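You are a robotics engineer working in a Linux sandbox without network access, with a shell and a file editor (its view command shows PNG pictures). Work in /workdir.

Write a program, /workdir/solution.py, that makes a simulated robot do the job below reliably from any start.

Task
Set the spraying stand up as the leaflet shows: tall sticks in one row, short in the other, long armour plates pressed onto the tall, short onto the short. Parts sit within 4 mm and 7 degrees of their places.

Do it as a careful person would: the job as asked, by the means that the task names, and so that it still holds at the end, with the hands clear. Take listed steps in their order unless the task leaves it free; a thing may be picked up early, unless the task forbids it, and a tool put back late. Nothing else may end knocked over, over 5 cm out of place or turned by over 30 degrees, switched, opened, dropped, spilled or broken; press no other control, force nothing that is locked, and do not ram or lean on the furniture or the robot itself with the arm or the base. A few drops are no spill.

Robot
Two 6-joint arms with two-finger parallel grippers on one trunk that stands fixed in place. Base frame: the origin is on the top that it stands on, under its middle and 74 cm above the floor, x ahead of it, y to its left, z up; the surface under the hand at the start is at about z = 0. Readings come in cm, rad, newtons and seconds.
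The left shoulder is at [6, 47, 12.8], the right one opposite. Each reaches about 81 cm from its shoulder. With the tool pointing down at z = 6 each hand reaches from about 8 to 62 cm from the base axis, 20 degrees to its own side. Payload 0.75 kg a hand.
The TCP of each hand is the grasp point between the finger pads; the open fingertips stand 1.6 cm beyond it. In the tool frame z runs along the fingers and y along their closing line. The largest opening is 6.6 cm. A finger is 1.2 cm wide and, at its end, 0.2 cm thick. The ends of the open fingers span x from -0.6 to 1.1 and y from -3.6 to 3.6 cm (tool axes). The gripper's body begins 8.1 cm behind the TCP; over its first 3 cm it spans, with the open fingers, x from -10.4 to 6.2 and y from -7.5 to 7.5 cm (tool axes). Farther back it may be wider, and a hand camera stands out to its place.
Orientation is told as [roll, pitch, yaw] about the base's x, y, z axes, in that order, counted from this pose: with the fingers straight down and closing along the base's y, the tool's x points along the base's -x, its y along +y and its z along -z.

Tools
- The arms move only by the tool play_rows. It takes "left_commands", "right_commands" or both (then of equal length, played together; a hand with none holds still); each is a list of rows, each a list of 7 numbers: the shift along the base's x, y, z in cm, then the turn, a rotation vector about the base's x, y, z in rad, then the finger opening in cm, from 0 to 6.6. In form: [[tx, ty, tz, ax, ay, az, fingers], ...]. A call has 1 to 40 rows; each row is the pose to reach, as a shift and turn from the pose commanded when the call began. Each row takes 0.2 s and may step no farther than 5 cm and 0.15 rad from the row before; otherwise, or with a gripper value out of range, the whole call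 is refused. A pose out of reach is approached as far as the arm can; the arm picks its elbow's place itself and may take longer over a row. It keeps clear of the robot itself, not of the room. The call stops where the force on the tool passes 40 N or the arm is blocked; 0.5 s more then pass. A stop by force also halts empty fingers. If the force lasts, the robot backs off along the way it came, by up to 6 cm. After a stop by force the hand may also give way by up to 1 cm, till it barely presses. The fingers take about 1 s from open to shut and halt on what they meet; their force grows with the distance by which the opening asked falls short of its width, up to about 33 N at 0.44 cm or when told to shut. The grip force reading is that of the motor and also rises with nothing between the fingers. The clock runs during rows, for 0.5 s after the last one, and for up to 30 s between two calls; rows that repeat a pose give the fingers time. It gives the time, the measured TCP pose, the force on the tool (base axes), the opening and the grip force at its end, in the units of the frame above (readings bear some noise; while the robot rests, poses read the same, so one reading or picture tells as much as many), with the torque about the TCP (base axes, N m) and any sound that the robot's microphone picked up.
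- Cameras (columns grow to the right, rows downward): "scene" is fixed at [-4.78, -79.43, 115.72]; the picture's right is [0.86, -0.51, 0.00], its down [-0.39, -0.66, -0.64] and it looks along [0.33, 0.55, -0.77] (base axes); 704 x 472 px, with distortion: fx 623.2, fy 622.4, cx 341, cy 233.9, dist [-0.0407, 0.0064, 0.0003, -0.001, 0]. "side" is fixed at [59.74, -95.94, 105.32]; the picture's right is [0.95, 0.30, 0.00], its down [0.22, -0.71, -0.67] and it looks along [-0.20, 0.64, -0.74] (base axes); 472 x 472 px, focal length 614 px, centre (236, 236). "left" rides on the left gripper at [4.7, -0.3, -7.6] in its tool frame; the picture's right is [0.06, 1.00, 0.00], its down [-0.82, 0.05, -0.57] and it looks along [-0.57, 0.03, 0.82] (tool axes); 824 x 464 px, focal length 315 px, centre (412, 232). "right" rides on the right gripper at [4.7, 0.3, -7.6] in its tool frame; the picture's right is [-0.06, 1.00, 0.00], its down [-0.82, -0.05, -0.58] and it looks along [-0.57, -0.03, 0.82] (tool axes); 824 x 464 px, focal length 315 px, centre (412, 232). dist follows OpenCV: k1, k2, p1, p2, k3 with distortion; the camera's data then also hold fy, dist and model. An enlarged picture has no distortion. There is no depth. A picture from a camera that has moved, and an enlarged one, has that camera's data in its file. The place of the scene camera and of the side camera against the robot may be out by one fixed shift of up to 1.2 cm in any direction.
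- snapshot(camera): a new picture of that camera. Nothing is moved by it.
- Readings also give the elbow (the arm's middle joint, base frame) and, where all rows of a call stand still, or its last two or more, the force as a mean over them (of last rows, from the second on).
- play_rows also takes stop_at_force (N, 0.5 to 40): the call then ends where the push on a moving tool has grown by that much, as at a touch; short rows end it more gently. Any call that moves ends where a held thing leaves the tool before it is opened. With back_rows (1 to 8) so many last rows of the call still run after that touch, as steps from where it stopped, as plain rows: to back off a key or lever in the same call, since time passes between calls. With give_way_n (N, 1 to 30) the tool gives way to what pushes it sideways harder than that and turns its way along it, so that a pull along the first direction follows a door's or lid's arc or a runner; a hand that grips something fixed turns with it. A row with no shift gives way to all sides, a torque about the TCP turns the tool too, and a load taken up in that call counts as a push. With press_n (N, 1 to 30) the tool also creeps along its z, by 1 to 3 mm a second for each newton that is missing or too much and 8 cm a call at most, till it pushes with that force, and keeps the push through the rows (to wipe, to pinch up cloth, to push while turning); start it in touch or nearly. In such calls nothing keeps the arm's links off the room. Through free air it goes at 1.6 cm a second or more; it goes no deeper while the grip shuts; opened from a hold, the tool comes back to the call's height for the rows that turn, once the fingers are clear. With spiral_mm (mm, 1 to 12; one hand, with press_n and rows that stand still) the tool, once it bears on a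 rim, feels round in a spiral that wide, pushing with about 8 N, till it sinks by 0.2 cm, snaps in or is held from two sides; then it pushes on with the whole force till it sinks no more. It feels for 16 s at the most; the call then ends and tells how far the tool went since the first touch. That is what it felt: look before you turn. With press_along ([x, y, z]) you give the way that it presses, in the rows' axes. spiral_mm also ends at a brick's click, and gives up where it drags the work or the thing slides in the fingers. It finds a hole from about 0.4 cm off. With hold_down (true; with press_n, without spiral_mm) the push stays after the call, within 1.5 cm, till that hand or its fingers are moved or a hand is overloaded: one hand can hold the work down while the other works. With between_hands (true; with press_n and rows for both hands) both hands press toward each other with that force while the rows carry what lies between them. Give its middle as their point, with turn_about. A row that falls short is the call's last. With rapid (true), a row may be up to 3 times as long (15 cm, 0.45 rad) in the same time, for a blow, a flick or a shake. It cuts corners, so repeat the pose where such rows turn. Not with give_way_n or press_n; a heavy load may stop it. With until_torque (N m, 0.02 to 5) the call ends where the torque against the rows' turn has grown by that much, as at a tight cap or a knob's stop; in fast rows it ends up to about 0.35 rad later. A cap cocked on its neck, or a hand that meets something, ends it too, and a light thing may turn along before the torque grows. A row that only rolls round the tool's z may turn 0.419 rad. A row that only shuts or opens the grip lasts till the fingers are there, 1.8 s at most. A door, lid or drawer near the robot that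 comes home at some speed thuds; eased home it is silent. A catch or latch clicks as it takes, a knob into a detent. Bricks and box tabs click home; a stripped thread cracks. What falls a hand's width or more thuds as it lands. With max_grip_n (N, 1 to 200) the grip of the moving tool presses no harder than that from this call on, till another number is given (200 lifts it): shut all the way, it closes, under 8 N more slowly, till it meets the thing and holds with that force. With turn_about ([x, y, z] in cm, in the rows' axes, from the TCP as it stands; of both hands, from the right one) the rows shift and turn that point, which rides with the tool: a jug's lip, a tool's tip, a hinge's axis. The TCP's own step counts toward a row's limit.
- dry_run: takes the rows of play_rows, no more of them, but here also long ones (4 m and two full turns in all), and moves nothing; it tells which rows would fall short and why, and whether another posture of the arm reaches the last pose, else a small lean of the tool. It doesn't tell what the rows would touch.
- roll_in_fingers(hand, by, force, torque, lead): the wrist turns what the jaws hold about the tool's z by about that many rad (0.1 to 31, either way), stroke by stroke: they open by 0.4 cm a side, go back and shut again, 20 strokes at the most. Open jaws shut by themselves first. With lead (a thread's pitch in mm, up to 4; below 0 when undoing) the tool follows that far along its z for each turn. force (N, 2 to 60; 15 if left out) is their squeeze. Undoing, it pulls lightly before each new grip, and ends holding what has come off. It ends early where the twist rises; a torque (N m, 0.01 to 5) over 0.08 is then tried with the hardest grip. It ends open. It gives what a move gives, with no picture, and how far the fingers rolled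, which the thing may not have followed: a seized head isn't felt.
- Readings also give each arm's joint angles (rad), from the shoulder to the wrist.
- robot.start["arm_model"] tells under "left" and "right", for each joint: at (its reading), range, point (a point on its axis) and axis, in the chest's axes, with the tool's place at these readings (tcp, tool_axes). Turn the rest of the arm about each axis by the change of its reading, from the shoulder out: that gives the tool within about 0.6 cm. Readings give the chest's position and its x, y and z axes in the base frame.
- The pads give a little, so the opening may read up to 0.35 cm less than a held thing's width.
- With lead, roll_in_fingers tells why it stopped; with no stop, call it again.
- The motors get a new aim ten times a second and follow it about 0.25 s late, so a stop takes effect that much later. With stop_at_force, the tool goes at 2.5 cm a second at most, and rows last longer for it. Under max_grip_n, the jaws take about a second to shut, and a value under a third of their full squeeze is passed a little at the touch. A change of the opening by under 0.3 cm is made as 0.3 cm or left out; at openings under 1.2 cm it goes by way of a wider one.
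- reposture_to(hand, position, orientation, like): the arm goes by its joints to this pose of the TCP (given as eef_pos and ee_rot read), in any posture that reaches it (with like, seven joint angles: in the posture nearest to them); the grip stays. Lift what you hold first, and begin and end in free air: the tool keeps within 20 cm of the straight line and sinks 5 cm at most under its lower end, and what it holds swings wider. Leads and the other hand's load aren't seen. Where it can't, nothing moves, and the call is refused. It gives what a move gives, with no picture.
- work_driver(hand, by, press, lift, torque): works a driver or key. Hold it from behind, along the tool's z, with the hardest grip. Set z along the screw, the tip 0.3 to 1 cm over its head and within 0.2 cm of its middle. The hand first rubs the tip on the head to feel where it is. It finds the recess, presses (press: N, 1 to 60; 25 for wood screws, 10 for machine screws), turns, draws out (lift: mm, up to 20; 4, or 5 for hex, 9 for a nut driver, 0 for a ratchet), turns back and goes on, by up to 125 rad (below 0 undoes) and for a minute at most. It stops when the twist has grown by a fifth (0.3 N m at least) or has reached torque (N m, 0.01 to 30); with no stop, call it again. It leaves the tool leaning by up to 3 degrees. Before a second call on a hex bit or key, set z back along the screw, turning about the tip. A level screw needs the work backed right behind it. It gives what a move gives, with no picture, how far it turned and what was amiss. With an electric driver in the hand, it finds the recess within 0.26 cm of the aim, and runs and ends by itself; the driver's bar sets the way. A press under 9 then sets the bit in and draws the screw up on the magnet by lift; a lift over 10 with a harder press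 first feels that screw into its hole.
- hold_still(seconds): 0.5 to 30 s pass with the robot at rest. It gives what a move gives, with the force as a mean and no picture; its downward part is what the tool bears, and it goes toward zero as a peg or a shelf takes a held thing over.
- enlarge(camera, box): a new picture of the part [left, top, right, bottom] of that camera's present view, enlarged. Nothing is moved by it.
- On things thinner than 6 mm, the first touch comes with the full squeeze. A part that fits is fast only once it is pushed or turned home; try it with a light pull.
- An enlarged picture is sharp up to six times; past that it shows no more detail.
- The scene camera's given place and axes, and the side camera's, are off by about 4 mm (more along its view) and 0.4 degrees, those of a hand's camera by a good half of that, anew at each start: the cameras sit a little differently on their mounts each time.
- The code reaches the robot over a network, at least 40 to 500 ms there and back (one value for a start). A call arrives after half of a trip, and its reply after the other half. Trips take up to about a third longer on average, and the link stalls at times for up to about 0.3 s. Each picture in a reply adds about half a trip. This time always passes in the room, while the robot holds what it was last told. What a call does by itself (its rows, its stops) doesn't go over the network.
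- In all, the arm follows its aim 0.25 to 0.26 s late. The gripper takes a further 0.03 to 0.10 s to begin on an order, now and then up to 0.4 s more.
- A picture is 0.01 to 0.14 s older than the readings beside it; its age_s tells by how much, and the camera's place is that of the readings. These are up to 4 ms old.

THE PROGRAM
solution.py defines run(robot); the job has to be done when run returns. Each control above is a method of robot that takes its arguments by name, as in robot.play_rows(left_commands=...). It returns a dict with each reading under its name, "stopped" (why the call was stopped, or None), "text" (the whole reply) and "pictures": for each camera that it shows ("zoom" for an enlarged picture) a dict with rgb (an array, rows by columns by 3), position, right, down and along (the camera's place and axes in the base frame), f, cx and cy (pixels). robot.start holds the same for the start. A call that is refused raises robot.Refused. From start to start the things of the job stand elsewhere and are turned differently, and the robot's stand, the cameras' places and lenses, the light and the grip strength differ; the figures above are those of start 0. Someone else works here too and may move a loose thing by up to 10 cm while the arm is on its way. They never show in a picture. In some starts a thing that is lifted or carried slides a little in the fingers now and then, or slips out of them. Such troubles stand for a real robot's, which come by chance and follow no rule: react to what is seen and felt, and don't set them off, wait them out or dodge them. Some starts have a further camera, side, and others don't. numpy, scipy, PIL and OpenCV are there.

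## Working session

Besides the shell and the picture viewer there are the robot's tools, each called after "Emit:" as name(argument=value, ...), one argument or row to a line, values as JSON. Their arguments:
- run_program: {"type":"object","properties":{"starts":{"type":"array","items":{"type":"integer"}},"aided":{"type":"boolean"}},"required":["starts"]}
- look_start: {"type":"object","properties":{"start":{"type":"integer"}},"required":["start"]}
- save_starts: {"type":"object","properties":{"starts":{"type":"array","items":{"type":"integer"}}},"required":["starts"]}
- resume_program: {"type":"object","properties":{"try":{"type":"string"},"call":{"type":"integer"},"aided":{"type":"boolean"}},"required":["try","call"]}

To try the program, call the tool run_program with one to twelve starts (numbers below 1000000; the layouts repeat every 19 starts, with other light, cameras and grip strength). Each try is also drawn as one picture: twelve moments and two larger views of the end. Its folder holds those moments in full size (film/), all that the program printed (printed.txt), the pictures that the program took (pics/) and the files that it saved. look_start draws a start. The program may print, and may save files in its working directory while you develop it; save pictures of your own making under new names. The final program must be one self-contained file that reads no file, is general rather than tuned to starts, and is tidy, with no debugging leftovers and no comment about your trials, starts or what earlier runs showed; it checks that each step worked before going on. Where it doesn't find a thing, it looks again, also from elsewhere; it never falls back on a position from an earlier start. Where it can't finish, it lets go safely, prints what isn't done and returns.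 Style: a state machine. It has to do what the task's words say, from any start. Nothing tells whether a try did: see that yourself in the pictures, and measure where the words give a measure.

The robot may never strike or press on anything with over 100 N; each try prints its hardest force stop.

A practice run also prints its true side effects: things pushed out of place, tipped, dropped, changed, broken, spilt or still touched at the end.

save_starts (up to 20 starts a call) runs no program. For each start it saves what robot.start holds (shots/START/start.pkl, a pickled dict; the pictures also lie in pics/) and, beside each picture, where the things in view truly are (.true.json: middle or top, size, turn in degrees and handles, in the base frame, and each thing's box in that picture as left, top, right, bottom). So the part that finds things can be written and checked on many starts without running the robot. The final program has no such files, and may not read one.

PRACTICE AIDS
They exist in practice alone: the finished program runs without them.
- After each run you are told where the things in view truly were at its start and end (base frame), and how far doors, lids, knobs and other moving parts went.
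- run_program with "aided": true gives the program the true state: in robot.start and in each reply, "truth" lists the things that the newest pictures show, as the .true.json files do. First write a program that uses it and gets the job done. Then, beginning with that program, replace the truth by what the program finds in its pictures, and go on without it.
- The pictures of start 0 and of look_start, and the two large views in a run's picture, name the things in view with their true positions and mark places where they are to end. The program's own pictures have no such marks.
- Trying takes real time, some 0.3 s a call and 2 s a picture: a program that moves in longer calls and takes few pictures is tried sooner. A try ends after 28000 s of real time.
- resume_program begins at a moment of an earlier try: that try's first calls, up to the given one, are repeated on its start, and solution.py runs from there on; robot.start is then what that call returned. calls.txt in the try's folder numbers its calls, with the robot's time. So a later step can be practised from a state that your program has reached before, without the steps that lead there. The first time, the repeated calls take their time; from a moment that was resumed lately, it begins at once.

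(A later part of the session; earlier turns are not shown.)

```bash
cd /workdir; cat src/90_job.py | sed -n 420,490p; cat src/60_world.py
```

```text
        part.home = arm.snaps > snaps
        arm.glide(shifted(backed(arm.tool, BACK_OFF - 2), EZ))
        arm.set_grip(WIDE_OPEN)
        return State.CHECK

    def turn(self):
        """Fingers that shut on a plate's sides turn it, with its stick, into line with themselves."""
        mount = self.place.mount
        skew = self.world.skew(mount)
        twist = flat_pose(0, 0, skew - np.clip(skew, -20 * DEG, 20 * DEG))
        leg = self.reach_mounted(self.place.T @ twist)
        arm, aim = self.arm, self.world.seat(*mount) @ twist
        arm.glide(backed(aim @ leg.grasp, 2.2))
        if arm.settle(aim @ leg.grasp, Hold.PADS[:3, 3]) > 0.3:
            raise Trouble(f"the fingers do not get round the {leg.part.kind.name}")
        arm.set_grip(0)
        arm.set_grip(leg.opening)
        leg.part.T = aim
        arm.glide(backed(arm.tool, BACK_OFF))
        return State.CHECK

    def inspect(self):
        world = self.world
        waiting = [mount for mount in world.mounted if isinstance(mount[0], Plate) and mount not in self.inspected]
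        if not waiting or self.inspections >= self.MAX_INSPECTIONS:
            return State.FINISH
        self.inspections += 1
        view = self.look_at(np.array([world.seat(*mount)[:3, 3] + 0.8 * EZ for mount in waiting]), np.ones(len(waiting)))
        self.inspected.update(mount for mount in waiting if world.verify(mount, view))
        return State.CHOOSE

    def recover(self):
        arm, hold = self.arm, self.hold
        if hold and not hold.lost:
            aside, height = self.miss()
            if aside < 2 and height < LIFT - 0.5:
                arm.creep(hold.foot, apply(arm.tool, hold.foot) + (LIFT - max(height, 0)) * EZ)
            return State.CARRY
        if hold:
            self.hold, self.searches = None, 0
            self.world.suspect(arm.tool[:3, 3])
        elif self.leg:
            self.leg.part.failed_grasps.append((self.leg.arm, self.leg.part.T @ self.leg.grasp))
        arm.set_grip(max(arm.opening + 1.0, 3.0))
        if np.minimum(*Room(self.world, arm).gaps(arm.q, hand_balls(arm.opening))) < 1.5:
            arm.glide(backed(arm.tool, 4.0))
        self.world.scan(self.look())
        return State.CHOOSE

    def finish(self):
        mounted = self.world.mounted if self.world else {}
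        undone = [f"{kind.name} {hole % 4 + 1}" for kind, holes in STEPS.items() for hole in holes
                  if (kind, hole) not in mounted or (isinstance(kind, Plate) and not (
                      mounted[kind, hole].home and abs(self.world.skew((kind, hole))) < 7 * DEG))]
        print("Not done: " + ", ".join(undone) if undone else "The stand is set up.")
        if self.arm:
            self.park()
        return State.FINISH


def run(robot):
    Job(robot).run()


# -------------------------------------------------------------------- world

class World:
    """What is known of the table: its fixtures, the loose parts and the parts on the stand."""
    TABLE_LOW, TABLE_HIGH = np.array([2.0, -58.0]), np.array([66.0, 58.0])
    ARM_BASE_HALF, MAST_HALF = (10.0, 10.0, 1.2), (5.0, 5.0, 3.0)
    ARM_BASE_GUARD, MAST_GUARD = (11.3, 11.1, 8.7), (6.3, 6.3, 6.9)

    def __init__(self, calibration, mat, arms):
        self.calibration, self.mat, self.arms = calibration, mat, arms
        self.racks = {}
        self.leaflet = None
        self.loose = []
        self.mounted = {}
        self.cells = np.mgrid[self.TABLE_LOW[0]:self.TABLE_HIGH[0]:2.5, self.TABLE_LOW[1]:self.TABLE_HIGH[1]:2.5,
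                              0:1].reshape(3, -1).T
        self.unseen, self.doubts = np.zeros((2, len(self.cells)))

    def seat(self, kind, hole):
        """The pose in which a part belongs."""
        return self.calibration.stand @ flat_pose(*HOLES[hole, :2], 90 * DEG, STAND_TOP + kind.seat)

    def grounds(self):
        """The boxes on which parts can lie."""
        stand = self.calibration.stand
        boxes = [(pose((40, 0, -5)), (200, 200, 5)), (self.mat, (*MAT_HALF, MAT_TOP)), (stand, (*STAND_HALF, STAND_TOP))]
        for side in (-1, 1):
            boxes.append((stand @ pose((side * (STAND_HALF[0] + 0.6), 0, 1.3)), (0.6, 2.7, 0.6)))
            boxes.append((stand @ pose((0, side * (STAND_HALF[1] + 0.6), 1.3)), (2.7, 0.6, 0.6)))
        return boxes + [(rack, RACK_HALF) for rack in self.racks.values()]

    def _leaflet_card(self):
        """The leaflet's face; until it is found, one that may stand anywhere behind the mat."""
        foot = self.mat @ pose((MAT_HALF[0] + 2, 0, 0)) if self.leaflet is None else self.leaflet
        width = LEAFLET_WIDTH + (20 if self.leaflet is None else 1)
        slope = pose((0, 0, 0.5), rot(-EY * LEAFLET_SLOPE))
        return foot @ slope @ pose((LEAFLET_LENGTH / 2 - 0.5, 0, -1.5)), (LEAFLET_LENGTH / 2 + 0.5, width / 2, 1.5)

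    def fixtures(self):
        boxes = [self._leaflet_card(), (pose((0, 0, 3)), self.MAST_HALF), (pose((0, 0, 60)), (2.5, 2.5, 60))]
        for x, y, _ in (arm.kin.shoulder for arm in self.arms):
            boxes += [(pose((x, y, 1.2)), self.ARM_BASE_HALF), (pose((x, y, 7)), (6, 6, 7))]
        return boxes

    def guards(self):
        """The boxes round the robot's body that its controller lets no hand enter, going by its own readings."""
        return [(pose(), self.MAST_GUARD)] + [(pose(arm.kin.shoulder * [1, 1, 0]), half) for arm in self.arms
                                              for half in (self.ARM_BASE_GUARD, (5.8, 5.8, 17.0))]

    def part_boxes(self, without=None):
        return [(part.T, part.kind.half) for part in [*self.loose, *self.mounted.values()] if part is not without]

    def solids(self, without=None):
        return Solids(self.grounds() + self.fixtures() + self.part_boxes(without))

    def is_ready(self, kind, place):
        """Whether a part can go there now: the place is free and, on the stand, a plate finds its stick."""
        bare = isinstance(kind, Plate) and place.mount and (kind.stick, place.mount[1]) not in self.mounted
        return not bare and self.is_free(kind, place.T)

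    def is_free(self, kind, T, only=None):
        """Whether a part could take this pose without touching a loose one, or only this one."""
        boxes = [(part.T, part.kind.half) for part in self.loose if only in (None, part)]
        return not boxes or (Solids(boxes).distance(apply(T, kind.balls[:, :3])) - kind.balls[:, 3]).min() > -0.35

    def open_places(self, kind):
        """The places on the stand that still wait for a part of this kind."""
        return [Place(self.seat(kind, hole), mount=(kind, hole)) for hole in STEPS[kind]
                if (kind, hole) not in self.mounted]

    def free_spots(self, kind):
        """A few points on the mat, between the arms, with room round them for a part."""
        spots = apply(self.mat, [(x, y, MAT_TOP + 1) for x in (-11, -8, -5) for y in np.arange(-20, 21, 2.5)])
        room = Solids(self.grounds()[2:] + self.part_boxes()).distance(spots) - kind.half.max()
        merit = np.where(room > 1.2, np.minimum(room, 3.5) - 0.25 * np.abs(spots[:, 1]), -np.inf)
        for _ in range(3):
            if np.isfinite(merit.max()):
                spot = spots[merit.argmax()]
                merit[np.linalg.norm(spots - spot, axis=1) < 4.5] = -np.inf
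                yield spot

    def empty_holes(self, kind):
        """The places in the racks and on the stand where a stick of this kind could stand."""
        holes = [pose(hole + kind.seat * EZ) for rack in self.racks.values() for hole in apply(rack, RACK_HOLES)]
        holes += [place.T for place in self.open_places(kind)]
        return [Place(T, in_hole=True) for T in holes if self.is_free(kind, T)]

    def resting_places(self, kind, upright=False):
        """Where a part can be put down for the time being: in empty holes and on the mat."""
        places = self.empty_holes(kind) if isinstance(kind, Stick) else []
        places += [Place(pose((*spot[:2], MAT_TOP + np.abs(rest[2]) @ kind.half), rot(EZ * yaw * DEG) @ rest))
                   for spot in self.free_spots(kind) for rest in kind.RESTS
                   for yaw in range(0, 180 if rest[2, 2] > 0.9 else 360, 30)]
        places.sort(key=lambda place: place.T[2, 2] < 0.9)
        return [place for place in places if place.T[2, 2] > 0.9 or not upright]

    def skew(self, mount):
        """By how much a mounted part was last seen turned out of line."""
        return offset(self.seat(*mount), self.mounted[mount].T)[5]

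    def missing(self, kind):
        """How many parts of this kind are neither mounted nor known to lie somewhere."""
        return len(self.open_places(kind)) - sum(part.kind is kind for part in self.loose)

    def suspect(self, point=None):
        """Marks the table as worth another search: most of all round this point, else round the mat."""
        self.cells[:, 2] = Solids(self.grounds()).height(self.cells) + 0.8
        if point is None:
            away = np.linalg.norm(np.maximum(np.abs(apply(inv(self.mat), self.cells))[:, :2] - MAT_HALF, 0), axis=1)
        else:
            away = np.linalg.norm(self.cells[:, :2] - point[:2], axis=1)
        exposed = Solids(self.fixtures()).hit(self.cells + 40 * EZ, -EZ) > 40
        self.unseen = np.maximum(self.unseen, exposed / (1 + (away / 9) ** 2) ** 1.5)

    def forget(self, part):
        if part in self.loose:
            self.loose.remove(part)
            self.suspect(part.centre)

    def strike_off(self, mount):
        """Notes that a mounted part is gone from its place."""
        if mount in self.mounted:
            self.suspect(self.mounted.pop(mount).centre)

    def _cover(self, view):
        rays = self.cells - view.eye
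        shown = view.shows(self.cells) & (self.solids().hit(view.eye, rays) > 1)
        self.unseen *= 1 - 0.95 * shown * ramp(rays @ view.T[:3, 2], 55, 20) * steepness(view.eye, self.cells)

    def sight(self, view, centre, radius, without=None):
        """The view cropped to a place, with all that stands before it masked out; None if out of the picture."""
        crop = view.cropped(centre, radius)
        if crop is not None:
            grid, (height, width) = crop.pixel_grid(3), crop.rgb.shape[:2]
            rays = unit(crop.rays(grid))
            depth = self.solids(without).hit(crop.eye, rays)
            nearer = depth < rays @ (centre - crop.eye)
            met = crop.eye + np.where(nearer, depth, 0)[..., None] * rays
            table_behind = np.any(np.abs(apply(inv(self.mat), crop.on_level(grid, 0.0))[..., :2]) > MAT_HALF, -1)
            hidden = (nearer & (met[..., 2] > centre[2] - 0.2) & (np.linalg.norm(met - centre, axis=-1) > 1.0)
                      & (table_behind | (met[..., 2] > MAT_TOP + 0.1)))
            bare = depth >= Solids(self.grounds()).hit(crop.eye, rays)
            hidden, bare = (mask.repeat(3, 0).repeat(3, 1)[:height, :width] for mask in (hidden, bare))
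            crop.masks["free"][hidden] = 0
            crop.masks["bare"] = grown(bare.astype(np.uint8) * 255, -3)
        return crop

    def sight_of(self, view, part):
        """The same for a part; None unless most of it shows."""
        sight = self.sight(view, part.centre, max(np.linalg.norm(part.kind.half), 2.5) + 0.6, part)
        shown = sight is not None and sight.shows(part.kind.core(part.T)).mean() > 0.7
        return sight if shown else None

    def fit_resting(self, kind, T, sights):
        """Fits a part that is mounted, stands in a hole, lies on the ground or leans on an edge."""
        centre, grounds = T[:3, 3], Solids(self.grounds())
        if isinstance(kind, Plate) and centre[2] > STAND_TOP + kind.seat - 1:
            return fit_pose(kind, T, sights, pose(centre), (0.3, 0.3, 0.2, 2 * DEG, 2 * DEG, 0.5))
        if isinstance(kind, Stick) and T[2, 2] > 0.9:
            foot = pose((*centre[:2], grounds.height(centre)))
            return fit_pose(kind, shifted(foot, kind.seat * EZ), sights, foot, (0.7, 0.7, 0.1, DEG, DEG, 1e-3))
        levels = grounds.height(apply(T, CORNERS * (kind.half + 0.3)))
        ground = levels[np.abs(levels - centre[2] + kind.depth(T)).argmin()]
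        level = pose(centre, kind.levelled(T[:3, :3]))
        leaning = np.ptp(levels) > 0.1 and not is_near(T, level, 1, 6 * DEG)
        T, give = (T, 7 * DEG) if leaning else (level, 0.7 * DEG)
        for _ in range(1 + leaning):
            T = shifted(T, (ground + kind.depth(T) - T[2, 3]) * EZ)
            fit = fit_pose(kind, T, sights, pose(T[:3, 3]), (2, 2, 0.04 + 0.06 * leaning, give, give, 0.5))
            T = fit.T
        return fit

    def _is_borne(self, fit):
        """Whether a loose part could rest like that: not sunk in the ground, and with something under its middle."""
        if fit.T[2, 3] > STAND_TOP + fit.kind.seat - 1 or (isinstance(fit.kind, Stick) and fit.T[2, 2] > 0.9):
            return True
        points = apply(fit.T, np.mgrid[-1:1:9j, -1:1:5j, -1:1:9j].reshape(3, -1).T * fit.kind.half)
        gaps = Solids(self.grounds()).distance(points)
        feet = points[gaps < 0.3, :2] - fit.T[:2, 3]
        return gaps.min() > -0.35 and len(feet) > 0 and (feet @ circle(np.zeros(3), 1, 8)[0][:, :2].T).max(0).min() > -0.3

    def _best_fit(self, guesses, sights):
        """The likeliest of these guesses, fitted."""
        fits = [self.fit_resting(kind, T, sights) for kind, T in guesses]
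        weights = np.array([min(sight.scale_at(fits[0].T[:3, 3]), 20) for sight in sights]) ** 2
        costs = [np.average([fit.kind.mismatch(sight, fit.T) for sight in sights], weights=weights)
                 - 0.3 * fit.found + 0.3 * (not self._is_borne(fit)) + 0.03 * fit.kind.oddness(fit.T) for fit in fits]
        return fits[np.argmin(costs)]

    def _blobs(self, view, colour, without=None):
        """Outlines of the patches of this colour that nothing known accounts for, and the ground under each."""
        known = view.blank()
        for T, half in [self._leaflet_card()] + self.part_boxes(without):
            view.silhouette(apply(T, np.mgrid[-1:1:9j, -1:1:9j, -1:1:2j].reshape(3, -1).T * half), known)
        for hole in apply(self.calibration.stand, HOLES):
            view.silhouette(circle(hole, RING_RADIUS + 0.1, 10)[0], known)
        patches = (view.masks[colour] & view.masks["free"] & ~grown(known, 1) > 127).astype(np.uint8)
        grounds = Solids([(shifted(T, 0.6 * EZ), half) for T, half in self.grounds()])
        for contour in cv2.findContours(grown(grown(patches, -1), 1), cv2.RETR_EXTERNAL, cv2.CHAIN_APPROX_NONE)[0]:
            blob = contour[:, 0].astype(float)
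            ray = view.rays(blob.mean(0))
            if ray[2] > -0.3 * np.linalg.norm(ray):
                continue
            point = view.eye + grounds.hit(view.eye, ray) * ray
            scale = view.scale_at(point)
            if (scale > 6 and 0.7 < cv2.contourArea(contour) / scale ** 2 < 22
                    and np.all(point[:2] > self.TABLE_LOW) and np.all(point[:2] < self.TABLE_HIGH)):
                yield blob, point

    def _guesses(self, view, blob, point, colour):
        """The likeliest kinds and poses for a blob: flat on each level near it, or leaning from one to another."""
        kinds = [kind for kind in STEPS if kind.colour == colour]
        ring, _, outward = circle(point, 2.2, 24)
        levels = Solids(self.grounds()).height(ring).round(1)
        supports = [(level, np.eye(3)) for level in np.unique(levels)]
        if len(supports) > 1:
            axis = unit(np.cross(levels @ outward, EZ))
            supports += [(levels.min(), rot(axis * lean * DEG)) for lean in (13, 27)]
        guesses = []
        for ground, tilt in supports:
            ranked = sorted(guesses_from_blob(view, blob, ground, tilt, kinds), key=lambda guess: guess[0])
            guesses += [guess for guess in ranked if guess[0] < ranked[0][0] + 0.1][:8]
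        return [(kind, T) for error, kind, T in guesses if error < 0.35]

    @staticmethod
    def _credible(fit, sight):
        return fit.seen > 0.55 and fit.found > 0.55 and fit.kind.shows_in(sight, fit.T)

    def study(self, part, view):
        """Judges anew what a loose part is and how it lies; tells whether the view bears it out."""
        sight = self.sight_of(view, part)
        if sight is None:
            return False
        guesses = [(part.kind, part.T)]
        if isinstance(part.kind, Plate) or not part.upright:
            for blob, point in self._blobs(view, part.kind.colour, part):
                if np.linalg.norm(point - part.centre) < 2:
                    guesses += self._guesses(view, blob, point, part.kind.colour)
        sights = [sight] + part.sights
        fit = self._best_fit(guesses, sights)
        if not self._credible(fit, sight) and part.sights:
            sights = [sight]
            fit = self._best_fit(guesses, sights)
        if not self._credible(fit, sight):
            return False
        part.kind, part.T = fit.kind, closest_twin(fit.kind, fit.T, part.T)
        part.sights = sights[:1] + sorted(sights[1:], key=lambda old: -old.scale_at(part.centre))[:2]
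        return True

    def verify(self, mount, view):
        """Whether the view shows a mounted part well, and at its place; one that is plainly gone is struck off."""
        part, seat = self.mounted[mount], self.seat(*mount)
        part.T = seat @ flat_pose(0, 0, self.skew(mount))
        sight, plate = self.sight_of(view, part), isinstance(part.kind, Plate)
        if sight is None or sight.scale_at(part.centre) < 10 or (plate and steepness(view.eye, part.centre) < 0.75):
            return False
        turns = (0, -20, 20, -45, 45, 70, -70) if plate else (0,)
        fit = self._best_fit([(part.kind, seat @ flat_pose(0, 0, turn * DEG)) for turn in turns], [sight])
        if self._credible(fit, sight) and np.linalg.norm(fit.T[:3, 3] - seat[:3, 3]) < 0.7:
            part.T = closest_twin(part.kind, fit.T, seat)
            return True
        if sight.colour_at(part.kind.colour, part.kind.core(seat)).mean() < 0.3:
            self.strike_off(mount)
        return False

    def _presence(self, view, part):
        """How much of a part shows its colour where it should be, and the sight; nan where the view can't tell."""
        sight = self.sight_of(view, part)
        if sight is None or sight.scale_at(part.centre) < 6 or part.kind.end_on(part.T, view.eye):
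            return np.nan, None
        return sight.colour_at(part.kind.colour, part.kind.core(part.T)).mean(), sight

    def _scan_holes(self, view, kind):
        """Keeps track of the bare sticks on the stand, and finds those that stand in a hole unnoticed."""
        for hole in STEPS[kind]:
            bare = [mount for mount in self.mounted if mount[1] == hole] == [(kind, hole)]
            if bare and self._presence(view, self.mounted[kind, hole])[0] < 0.1:
                self.strike_off((kind, hole))
        for place in self.empty_holes(kind) if self.missing(kind) > 0 else []:
            presence, sight = self._presence(view, Part(kind, place.T))
            if presence > 0.6:
                self._add(self.fit_resting(kind, place.T, [sight]), sight, place.mount)

    def scan(self, view):
        """Drops the parts that are gone, refines the loose ones that show well and adds new ones."""
        self._cover(view)
        for part in list(self.loose):
            presence, sight = self._presence(view, part)
            scales = [old.scale_at(part.centre) for old in part.sights]
            if presence < 0.15:
                self.forget(part)
            elif sight and (len(scales) < 2 or sight.scale_at(part.centre) > 1.5 * max(scales)):
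                self.study(part, view)
        for kind in (TALL_STICK, SHORT_STICK):
            self._scan_holes(view, kind)
        for colour in ("red", "yellow", "grey"):
            for blob, point in list(self._blobs(view, colour)):
                guesses = self._guesses(view, blob, point, colour)
                sight = self.sight(view, point, 3.0 if colour == "grey" else 6.0) if guesses else None
                if sight is not None:
                    self._add(self._best_fit(guesses, [sight]), sight)

    def add_rack(self, kind, rack, views):
        """Takes in a rack and the sticks that stand in it, and sets the rack right by them."""
        self.racks[kind] = rack
        parts = [Part(kind, pose(hole + kind.seat * EZ)) for hole in apply(rack, RACK_HOLES)]
        self.loose += parts
        shifts = []
        for part in parts:
            sights = [sight for sight in (self.sight_of(view, part) for view in views) if sight is not None]
            part.sights = sorted(sights, key=lambda sight: -sight.scale_at(part.centre))[:3]
            if part.sights:
                fit = self.fit_resting(kind, part.T, part.sights)
                shifts.append(fit.T[:3, 3] - part.centre)
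                part.T = fit.T
        if shifts:
            self.racks[kind] = shifted(rack, np.median(shifts, 0) * [1, 1, 0])

    def _add(self, fit, sight, mount=None):
        """Takes in a new part; if it does not show well enough, its place is marked for a closer look."""
        if Solids(self.part_boxes() + self.fixtures()).distance(fit.kind.core(fit.T)).min() < -0.1:
            return
        part = Part(fit.kind, fit.T, [sight])
        if not self._credible(fit, sight) or (isinstance(fit.kind, Plate) and (fit.seen < 0.75 or fit.found < 0.7)):
            cell = np.linalg.norm(self.cells - part.centre, axis=1).argmin()
            self.doubts[cell] += 1
            self.unseen[cell] += 20 * ramp(fit.found, 0.4, 0.9) / self.doubts[cell] ** 2
        elif mount:
            self.mounted[mount] = part
        else:
            self.loose.append(part)
```

```bash
cd /workdir; cat src/50_things.py src/80_hold.py
```

```text
# ------------------------------------------------------------------- things

def enter_box(origin, rays, half):
    """How far along each ray a box is entered, inf for a miss; all in the box's axes."""
    rays = np.where(np.abs(rays) < 1e-9, 1e-9, rays)
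    a, b = (-half - origin) / rays, (half - origin) / rays
    near, far = np.minimum(a, b).max(-1), np.maximum(a, b).min(-1)
    return np.where((near <= far) & (near > 0), near, np.inf)


class Solids:
    """Boxes, each a pose and half sizes, to keep clear of and to hide things."""
    FAR = 7.0

    def __init__(self, boxes):
        self.boxes = [(T, np.asarray(half, float)) for T, half in boxes]

    def distance(self, points):
        """From each point to the nearest box, up to FAR; negative inside."""
        flat = points.reshape(-1, 3)
        low, high = flat.min(0) - self.FAR, flat.max(0) + self.FAR
        nearest = np.full(len(flat), self.FAR)
        for T, half in self.boxes:
            extent = np.abs(T[:3, :3]) @ half
            if np.all(T[:3, 3] + extent > low) and np.all(T[:3, 3] - extent < high):
                x, y, z = np.abs(T[:3, :3].T @ (flat - T[:3, 3]).T) - half[:, None]
                outside = np.sqrt(np.maximum(x, 0) ** 2 + np.maximum(y, 0) ** 2 + np.maximum(z, 0) ** 2)
                nearest = np.minimum(nearest, outside + np.minimum(np.maximum(np.maximum(x, y), z), 0))
        return nearest.reshape(points.shape[:-1])

    def hit(self, origin, rays):
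        return np.min([enter_box((origin - T[:3, 3]) @ T[:3, :3], rays @ T[:3, :3], half)
                       for T, half in self.boxes], 0)

    def height(self, points):
        """The height of the topmost surface at these places."""
        return 50 - self.hit(points * [1, 1, 0] + 50 * EZ, -EZ)


def grasp(point, yaw, lean, depth):
    """The tool's pose when a point lies between the pads, so far behind the fingertips."""
    R = tool_rotation(yaw * DEG, lean * DEG)
    return pose(point - R @ (0.15, 0, FINGER_TIP - depth), R)


class Grasps:
    """Ways to hold a part: tool poses in its axes, widths, costs, and which will do for mounting it."""

    def __init__(self, rows):
        self.tools, self.widths, self.costs, self.firm = map(np.array, zip(*rows))


class Stick:
    """A painting stick along its z: peg, coloured body, collar, pointed pin."""
    RADIUS, PEG, COLLAR, PIN = 0.6, 1.6, 0.3, 1.0
    ATTITUDES = [rot(EY * 90 * DEG), rot(EY * -90 * DEG)]
    SYMMETRIES = np.array([flat_pose(0, 0, turn * DEG) for turn in range(0, 360, 15)])
    RESTS, SETTLING = ATTITUDES[:1], [0]
    STRAY = 0.0

    def __init__(self, name, length, colour):
        self.name, self.colour = name, colour
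        self.half = np.array([self.RADIUS, self.RADIUS, length / 2])
        self.low, self.high = self.PEG - length / 2, length / 2 - self.PIN - self.COLLAR
        self.seat = -self.low
        self.hull = np.vstack([circle(z * EZ, self.RADIUS, 8)[0] for z in (self.low, self.high)])
        self.balls = np.array([[0, 0, z, self.RADIUS] for z in np.linspace(0.5 - length / 2, length / 2 - 0.5, 9)])
        high = [(grasp((self.high - drop) * EZ, 0, lean, 0.95), 2 * self.RADIUS,
                 0.1 * drop + ramp((self.high - drop - self.low) * np.sin(lean * DEG), 3.6, 5.0) + 0.3 * (lean < 10), True)
                for lean in (5, 15, 24, 32, 39, 46, 53) for drop in (1.3, 2.4)]
        by_tips = [(grasp((self.high - 2.4) * EZ, 0, lean, 0.15), 2 * self.RADIUS, 1.5, lean < 70)
                   for lean in (-45, -38, 52, 60, 67, 90)]
        self.grasps = Grasps(high + by_tips)

    @staticmethod
    def end_on(T, eye):
        """Whether too little of the body shows from there."""
        return abs(unit(eye - T[:3, 3]) @ T[:3, 2]) > np.cos(20 * DEG)

    def depth(self, T):
        """How far it reaches down from its middle."""
        return max(abs(T[2, 2]) * self.half[2], 0.7 * abs(T[2, 2]) * self.half[2] + self.RADIUS)

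    @staticmethod
    def levelled(R):
        axis = unit(R[:, 2] * [1, 1, 0])
        return np.c_[-EZ, np.cross(EZ, axis), axis]

    @staticmethod
    def oddness(T):
        return 0.0

    def core(self, T):
        return apply(T, segment(self.low * EZ, self.high * EZ, 0.5)[0])

    def outline(self, eye):
        """Points on the coloured body's outline as seen from eye, their tangents and outward directions."""
        heading = np.arctan2(eye[1], eye[0])
        grazing = np.arccos(self.RADIUS / max(np.hypot(eye[0], eye[1]), self.RADIUS))
        pieces = []
        for angle in (heading - grazing, heading + grazing):
            outward = rot(EZ * angle) @ EX
            points, tangents = segment(self.low * EZ, self.high * EZ, 0.3)
            pieces.append((points + self.RADIUS * outward, tangents, np.tile(outward, (len(points), 1))))
        for z, end in ((self.low, -1), (self.high, 1)):
            far_side = end < 0 and eye[2] < z
            outward = rot(np.outer(heading + np.pi * far_side + np.linspace(-1, 1, 7), EZ)) @ EX
            pieces.append((z * EZ + self.RADIUS * outward, np.cross(EZ, outward), np.tile(end * EZ, (7, 1))))
        return stacked(pieces)

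    def shows_in(self, view, T):
        return view.colour_at(self.colour, self.core(T)).mean() > 0.4

    def mismatch(self, view, T):
        """Low where the body has its colour and the white collar is at the right end."""
        collar, peg = view.colour_at("grey", apply(T, np.outer([self.high + 0.2, self.low - 0.2], EZ)))
        return 1 - view.colour_at(self.colour, self.core(T)).mean() + 0.3 * (1 - collar + peg)


class Plate:
    """An armour plate: a channel along its x, open towards -z, with a round socket in its middle."""
    WALL, SOCKET = 0.2, 0.66
    ATTITUDES = [rot(axis * angle * DEG) for axis, angle in
                 ((EX, 0), (EX, 90), (EX, -90), (EX, 180), (EY, 90), (EY, -90))]
    SYMMETRIES = np.array([flat_pose(0, 0, turn * DEG) for turn in (0, 180)])
    RESTS, SETTLING = ATTITUDES[:2], [0, -15 * DEG, 15 * DEG]
    STRAY = 0.6
    colour = "grey"

    def __init__(self, name, length, stick):
        self.name, self.stick = name, stick
        self.half = x, y, z = np.array([length / 2, 0.9, 0.65])
        self.seat = stick.seat + stick.high + stick.COLLAR + z
        self.hull = CORNERS * self.half
        self.balls = np.array([[a, b, 0, z] for a in np.linspace(0.5 - x, x - 0.5, 5) for b in (-0.35, 0.35)])
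        leans, depths = np.arange(-180, 180, 7.5), (0.45, 0.3, 0.15, -0.1)
        across = [(grasp(np.zeros(3), 0, lean, depth), 2 * y, 2 * (0.45 - depth), abs(lean) < 50 and depth > 0)
                  for lean in leans for depth in depths]
        endwise = [(grasp(np.zeros(3), 90, lean, depth), length, 2 * (0.45 - depth) + 0.8, False)
                   for lean in leans for depth in depths]
        flatwise = [(pose(rotation=rot(EX * side * DEG)) @ grasp(np.zeros(3), 0, lean, depth), 2 * z, 1.4 - 2 * depth, False)
                    for side in (-90, 90) for lean in leans[np.abs(leans) < 61] for depth in depths[:3:2]]
        self.grasps = Grasps(across + endwise + flatwise)
        t, inner, roof = self.WALL / 2, y - self.WALL, z - self.WALL
        self.pieces = Solids([(pose((0, 0, z - t)), (x, y, t)), (pose((0, y - t, 0)), (x, t, z)),
                              (pose((0, t - y, 0)), (x, t, z))]
                             + [(flat_pose(0, 0, turn * DEG), (0.95 * self.SOCKET, 0.25, z)) for turn in (0, 45, -45)])
        profile = np.array([[0, -y, z], [0, y, z], [0, y, -z], [0, inner, -z], [0, inner, roof],
                            [0, -inner, roof], [0, -inner, -z], [0, -y, -z]])
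        normals = np.cross(EX, unit(np.roll(profile, -1, 0) - profile))
        lines = [(profile[k] - x * EX, profile[k] + x * EX, normals[k] + normals[k - 1], k < 2, k not in (3, 6))
                 for k in (0, 1, 2, 3, 6, 7)]
        lines += [(profile[k] + end, profile[(k + 1) % 8] + end, normals[k] + unit(end), False, k in (0, 1, 7))
                  for k in range(8) for end in (x * EX, -x * EX)]
        pieces = [(*circle(-z * EZ, self.SOCKET, 14)[:2], np.tile(-EZ, (14, 1)), *np.zeros((2, 14), bool))]
        for a, b, outward, *flags in lines:
            points, tangents = segment(a, b, 0.25)
            pieces.append((points, tangents, np.tile(unit(outward), (len(points), 1)), *np.tile(flags, (len(points), 1)).T))
        *self.edges, self.creases, self.outer = stacked(pieces)

    @staticmethod
    def end_on(T, eye):
        return False

    def depth(self, T):
        return np.abs(T[2, :3]) @ self.half

    @staticmethod
    def levelled(R):
        """The nearest attitude in which it lies flat on one of its faces."""
        up = R[:, np.abs(R[2]).argmax()]
        up = up * np.sign(up[2])
        return rot(np.cross(up, EZ) / np.sinc(angle_between(up, EZ) / np.pi)) @ R

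    @staticmethod
    def oddness(T):
        """How seldom a plate lies so."""
        return float(T[2, 2] < 0.99) + float(T[2, 2] < -0.5) + 2.0 * (abs(T[2, 0]) > 0.7)

    def core(self, T):
        """Points on the face that lies uppermost, where the light shows its colour."""
        axis = np.abs(T[2, :3]).argmax()
        points = np.mgrid[-0.8:0.8:5j, -0.6:0.6:3j, -0.6:0.6:3j].reshape(3, -1).T
        points[:, axis] = np.sign(T[2, axis])
        return apply(T, points * self.half)

    def _clear(self, eye):
        """For each edge point, how far beyond it the sight goes on, as a share of its distance."""
        points, _, outward = self.edges
        return self.pieces.hit(eye, points + 0.03 * outward - eye) - 1

    def outline(self, eye):
        """Points on the outline and the outer creases as seen from eye, their tangents and outward directions."""
        beyond = self._clear(eye)
        return [column[np.isinf(beyond) | (self.creases & (beyond > 0))] for column in self.edges]

    def shows_in(self, view, T):
        """Whether the upper face is grey and has edges all round."""
        axis = np.abs(T[2, :3]).argmax()
        corners = np.insert([(-1, -1), (1, -1), (1, 1), (-1, 1)], axis, np.sign(T[2, axis]), axis=1)
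        corners = apply(T, corners * self.half)
        points, tangents = stacked(segment(a, b, 0.25) for a, b in zip(corners, np.roll(corners, 1, 0)))
        plain = view.contrast(points, tangents, round(0.05 * view.scale_at(T[:3, 3])) + 1)[view.shows(points)]
        return view.colour_at(self.colour, self.core(T)).mean() > 0.6 and plain.sum() > 0.75 * len(plain)

    def _wrong_face(self, view, T):
        """Above zero where a smooth face shows in place of the socket, or the other way round."""
        facing = np.sign(apply(inv(T), view.eye)[2])
        along = np.linspace(-1, 1, 21)
        points = apply(T, [[(x, y, facing * self.half[2]) for x in along] for y in np.linspace(-0.55, 0.55, 7)])
        pixels = view.project(points)
        if not view.shows(points).all():
            return 0.0
        light = np.log(sample(view.rgb, pixels).mean(2) / 256 + 12)
        light = light - light.mean(1, keepdims=True) - np.outer(light @ along / (along @ along), along)
        across, (dx, dy) = pixels[-1, 10] - pixels[0, 10], unit(pixels[3, -1] - pixels[3, 0])
        return facing * (ramp(light.std(), 0.03, 0.1) - 0.5) * ramp(abs(across @ (dy, -dx)), 2.5, 6)

    def mismatch(self, view, T):
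        """Low where the edges that should show do so, the plate covers no ground and nothing round it is grey."""
        scale, eye = view.scale_at(T[:3, 3]), apply(inv(T), view.eye)
        step = max(1, int(scale / 10))
        grey, mat, wood, dark, free, bare = (view.masks[name][::step, ::step] / 255
                                             for name in ("grey", "mat", "wood", "dark", "free", "bare"))
        covered = np.isfinite(self.pieces.hit(eye, view.rays(view.pixel_grid(step)) @ T[:3, :3]))
        area = np.sum(np.where(covered, np.maximum(mat, wood) * (1 - dark), grey * bare) * free) * (step / scale) ** 2
        points, tangents = (column[self.outer & (self._clear(eye) > 0)] for column in self.edges[:2])
        points, tangents = apply(T, points), tangents @ T[:3, :3].T
        lengths = np.linalg.norm(view.project(points + 0.25 * tangents) - view.project(points), axis=1) / scale
        edges = np.nansum((0.6 - view.contrast(points, tangents, round(0.02 * scale))) * lengths * view.shows(points))
        return area / 8 + 0.05 * edges + 0.25 * self._wrong_face(view, T)


TALL_STICK, SHORT_STICK = Stick("tall stick", 9.9, "red"), Stick("short stick", 6.9, "yellow")
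LONG_PLATE, SHORT_PLATE = Plate("long plate", 4.4, TALL_STICK), Plate("short plate", 3.0, SHORT_STICK)
# The leaflet's steps: each kind of part, and the holes of the stand that it goes to.
STEPS = {TALL_STICK: range(0, 4), LONG_PLATE: range(0, 4), SHORT_STICK: range(4, 8), SHORT_PLATE: range(4, 8)}


@dataclass(eq=False)
class Part:
    kind: object
    T: np.ndarray
    sights: list = field(default_factory=list)
    failures: float = 0
    failed_grasps: list = field(default_factory=list)
    home: bool = False

    @property
    def centre(self):
        return self.T[:3, 3]

    @property
    def upright(self):
        return self.T[2, 2] > np.cos(45 * DEG)


@dataclass(eq=False)
class Place:
    """A pose in which a part rests or is to rest: on the ground, in a hole, or mounted for good."""
    T: np.ndarray
    in_hole: bool = False
    mount: tuple = None
    part: Part = None


@dataclass
class Fit:
    """A part's fitted pose; seen and found are shares of its outline in the first view."""
    kind: object
    T: np.ndarray
    seen: float
    found: float


def closest_twin(kind, T, other):
    """Of the poses in which the part looks as in T, the one that is turned least from the other."""
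    twins = T @ kind.SYMMETRIES
    return twins[np.einsum("nij,ij->n", twins[:, :3, :3], other[:3, :3]).argmax()]


def fit_pose(kind, start, views, frame, sigma, reaches=(0.5, 0.25, 0.12)):
    """Fits a part's outline to the views; it may leave start by about sigma, told in the axes of frame."""
    R, step, T = frame[:3, :3], np.zeros(6), start
    seen = found = 0.0
    for reach in reaches:
        marks = []
        for view in views:
            local, tangents, outward = kind.outline(apply(inv(T), view.eye))
            use = view.shows(apply(T, local))
            scale = view.scale_at(T[:3, 3])
            hits, normals, pixels = view.trace(apply(T, local[use]), tangents[use] @ T[:3, :3].T,
                                               outward[use] @ T[:3, :3].T, kind.colour,
                                               max(2, round(reach * scale)), kind.STRAY)
            marks.append((view, local[use][hits], normals, pixels, scale, use))
        for narrowing in (0.7, 0.4, 0.3):
            information, pull = np.diag(1 / np.square(sigma)), -step / np.square(sigma)
            for view, local, normals, pixels, scale, use in marks[::-1]:
                points = apply(T, local)
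                misses = np.nan_to_num(np.sum((pixels - view.project(points)) * normals, 1), nan=99)
                G = np.nan_to_num(view.gradient(points, normals))
                A = np.c_[G @ R, np.cross(points - frame[:3, 3] - R @ step[:3], G) @ R]
                weighted = A.T * robust_weights(misses, max(narrowing * reach * scale, 1.5)) / (1 + 0.03 * scale) ** 2
                information, pull = information + weighted @ A, pull + weighted @ misses
                seen, found = use.mean(), np.sum(np.abs(misses) < 1 + 0.035 * scale) / max(use.sum(), 1)
            step = step + np.linalg.solve(information, pull)
            T = nudged(frame, step) @ inv(frame) @ start
    return Fit(kind, T, seen, found)


def guesses_from_blob(view, blob, ground, tilt, kinds):
    """Poses on the ground, tilted so, that would give a blob about this outline: each with its error."""
    directions = circle(np.zeros(3), 1, 16)[0][:, :2]
    extent = (blob @ directions.T).max(0) + 0.5
    middle = (blob.min(0) + blob.max(0)) / 2
    turns = tilt @ rot(np.outer(np.arange(0, 180, 6) * DEG, EZ))
    for kind in kinds:
        for attitude in kind.ATTITUDES:
            rotations = turns @ attitude
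            heights = ground + np.abs(rotations[:, 2]) @ kind.half
            centres = np.array([view.on_level(middle, z) for z in heights])
            upper = kind.hull[kind.hull @ attitude[2] > 0]
            for hull in [kind.hull] + [upper] * isinstance(kind, Plate):
                gaps = extent - (view.project(hull @ rotations.swapaxes(1, 2) + centres[:, None]) @ directions.T).max(1)
                shifts = gaps @ directions / 8
                errors = np.nan_to_num(np.abs(gaps - shifts @ directions.T).mean(1), nan=1e3)
                k = errors.argmin()
                T = pose(view.on_level(middle + shifts[k], heights[k]), rotations[k])
                yield errors[k] / view.scale_at(centres[k]), kind, T


def find_rack(views, mat, kind):
    """The pose of the rack in which these sticks stand, or None."""
    scale = 4
    low, high = mat[:2, 3] - MAT_HALF - 3, mat[:2, 3] + MAT_HALF + 3
    levels = RACK_TOP + np.linspace(0.6, kind.high - kind.low - 0.6, 4)
    votes = np.min([sum(top_view(view, kind.colour, z, low, high, scale) for view in views)
                    / (0.7 + sum(top_view(view, "free", z, low, high, scale) for view in views)) for z in levels], 0)
    votes = cv2.GaussianBlur(votes, (0, 0), 1.5)
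    peaks = np.argwhere((votes > 0.25) & (votes == cv2.dilate(votes, np.ones((21, 21))))) / scale + low
    best = (0.0, None)
    for a, b in itertools.combinations(peaks, 2):
        if abs(np.linalg.norm(b - a) - np.ptp(RACK_HOLES[:, 1])) < 1:
            rack = flat_pose(*(a + b) / 2, np.arctan2(a[0] - b[0], b[1] - a[1]), RACK_TOP - RACK_HALF[2])
            score = sample(votes, (apply(rack, RACK_HOLES)[:, :2] - low)[:, ::-1] * scale).mean()
            best = max(best, (score, rack), key=lambda entry: entry[0])
    return best[1] if best[0] > 0.3 else None


def find_leaflet(views, mat):
    """The pose of the middle of the leaflet's foot, or None."""
    scale = 3
    low, high = mat[:2, 3] + [MAT_HALF[0] - 3, -55], mat[:2, 3] + [MAT_HALF[0] + 25, 55]
    paper, wood, blue, free = (sum(top_view(view, name, 0.3, low, high, scale) for view in views)
                               for name in ("grey", "wood", "mat", "free"))
    contrast = (paper - 3 * wood - 3 * blue).clip(-free, free) / (free + 0.3)
    cells = np.moveaxis(np.mgrid[-36:37, -84:85], 0, -1) / scale
    best = (0.0, None)
    for yaw in np.arange(-15, 15.1, 0.5) * DEG:
        x, y = np.moveaxis(cells @ rot(EZ * yaw)[:2, :2], -1, 0)
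        beyond = np.maximum(-x, np.abs(y) - LEAFLET_WIDTH / 2)
        kernel = np.clip(-beyond * scale, -1, 1) * (np.abs(beyond) < 2) * (x < 6)
        scores = cv2.filter2D(contrast, -1, kernel / np.abs(kernel).sum(), borderType=cv2.BORDER_CONSTANT)
        if scores.max() > best[0]:
            best = scores.max(), flat_pose(*(np.unravel_index(scores.argmax(), scores.shape) + low * scale) / scale, yaw)
    return best[1] if best[0] > 0.3 else None


# ------------------------------------------------------- a part in the fingers

class Hold:
    """A part between the fingers; T is its pose in the tool's axes."""
    PADS = pose((0.15, 0, 0.9))

    def __init__(self, arm, part, width):
        self.arm, self.part, self.kind, self.width = arm, part, part.kind, width
        self.T = inv(arm.tool) @ part.T
        self.T[1, 3] = 0.0
        if isinstance(self.kind, Stick):
            axis = unit(self.T[:3, 2] * [1, 0, 1])
            self.T[:3, :3] = np.c_[np.cross(EY, axis), EY, axis]
            self.pinch = apply(self.T, apply(inv(self.T), self.PADS[:3, 3]) * EZ)
        self.taken = self.T
        self.attempts = 0

    @property
    def lost(self):
        return self.arm.opening < 0.6

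    @property
    def square(self):
        """Whether the opening is what the part's width lets expect."""
        return abs(self.arm.opening + 0.12 - self.width) < 0.14

    @property
    def firm(self):
        """Whether the part is held so that it can be mounted."""
        return isinstance(self.kind, Stick) or (abs(self.T[1, 1]) > np.cos(7 * DEG) and self.T[2, 2] < -0.5
                                                and abs(apply(inv(self.T), self.PADS[:3, 3])[0]) < 1.0)

    @property
    def foot(self):
        """The middle of the part's underside, in the tool's axes."""
        return apply(self.T, -self.kind.half * EZ)

    def balls(self):
        own = np.c_[apply(self.T, self.kind.balls[:, :3]), self.kind.balls[:, 3]]
        return np.vstack([hand_balls(self.width), own])

    def _fit_stick(self, view):
        """A stick slides along itself and swings about the pads: its coloured run tells how far."""
        kind = self.kind
        across, _, along = apply(inv(self.T), self.pinch)
        start, pinch = view.tool @ self.T @ pose(across * EX), along * EZ
        fit = fit_pose(kind, start, [view], start @ pose(pinch), (1e-3, 0.25, 1e-3, 3 * DEG, 1e-3, 1e-3), (0.3, 0.15))
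        if not view.shows(apply(fit.T, kind.low * EZ)):
            return fit
        pivot = fit.T @ pose(pinch)
        turns, slides = (grid.ravel() for grid in np.meshgrid(np.arange(-40, 40.1, 1) * DEG, np.arange(-3, 3, 0.1)))
        depths = np.array([-0.4, -0.2, -0.1, 0.1, 0.2, 0.4, 0.8, 1.5])
        front = np.sign(apply(inv(pivot), view.eye)[0]) * 0.4
        probes = np.array([(front, y, z) for y in (-0.45, 0.45) for z in np.r_[kind.low + depths, kind.high - depths]])
        points = apply(pivot, (probes - pinch + slides[:, None, None] * EZ) @ rot(np.outer(turns, EY)).swapaxes(1, 2))
        wrong = np.where(view.shows(points), np.abs(view.colour_at(kind.colour, points) - np.tile(depths > 0, 4)), 0.15)
        k = np.argmin(wrong.sum(1) + 0.6 * np.abs(slides) + 3 * np.abs(turns))
        frame = pivot @ pose(rotation=rot(EY * turns[k]))
        sigma = (0.2, 0.25, 0.5, 3 * DEG, 10 * DEG, 1e-3)
        return fit_pose(kind, frame @ pose(slides[k] * EZ - pinch), [view], frame, sigma, (0.25, 0.12, 0.12))

    def _fit_plate(self, view):
        pads = view.tool @ self.PADS
        askew = 1.5 * DEG if self.square else 15 * DEG
        sigma = (0.25, 0.1 if self.square else 0.25, 0.25, askew, 8 * DEG, askew)

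        def fitted(step):
            start = nudged(pads, np.array(step, float)) @ inv(self.PADS) @ self.taken
            return fit_pose(self.kind, start, [view], pads, sigma, (0.4, 0.2, 0.1))

        fit = fitted([0] * 6)
        if fit.found < 0.9:
            steps = [(x, 0, z, 0, turn * DEG, 0) for x in (-0.7, 0, 0.7) for z in (-0.7, 0, 0.7)
                     for turn in (-25, 0, 25)]
            other = max(map(fitted, steps), key=lambda fit: fit.found * fit.seen)
            if other.found * other.seen > fit.found * fit.seen + 0.15:
                fit, self.taken = other, inv(view.tool) @ other.T
        return fit

    def measure(self, view, world):
        """Fits the part's pose in the fingers anew, and hides it in the view; tells whether it showed."""
        whole = copy.copy(view)
        whole.masks = dict(view.masks, free=np.pad(~view.blank()[2:-2, 2:-2], 2))
        sight = world.sight(whole, apply(view.tool, self.T[:3, 3]), self.kind.half.max() + 4) or whole
        self.fit = fit = self._fit_stick(sight) if isinstance(self.kind, Stick) else self._fit_plate(sight)
        if fit.found > 0.5:
            self.T = inv(view.tool) @ fit.T
        box = apply(view.tool @ self.T, CORNERS * (self.kind.half + 0.3))
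        view.masks["free"] = view.masks["free"] & ~view.silhouette(box)
        return fit.found > 0.5
```

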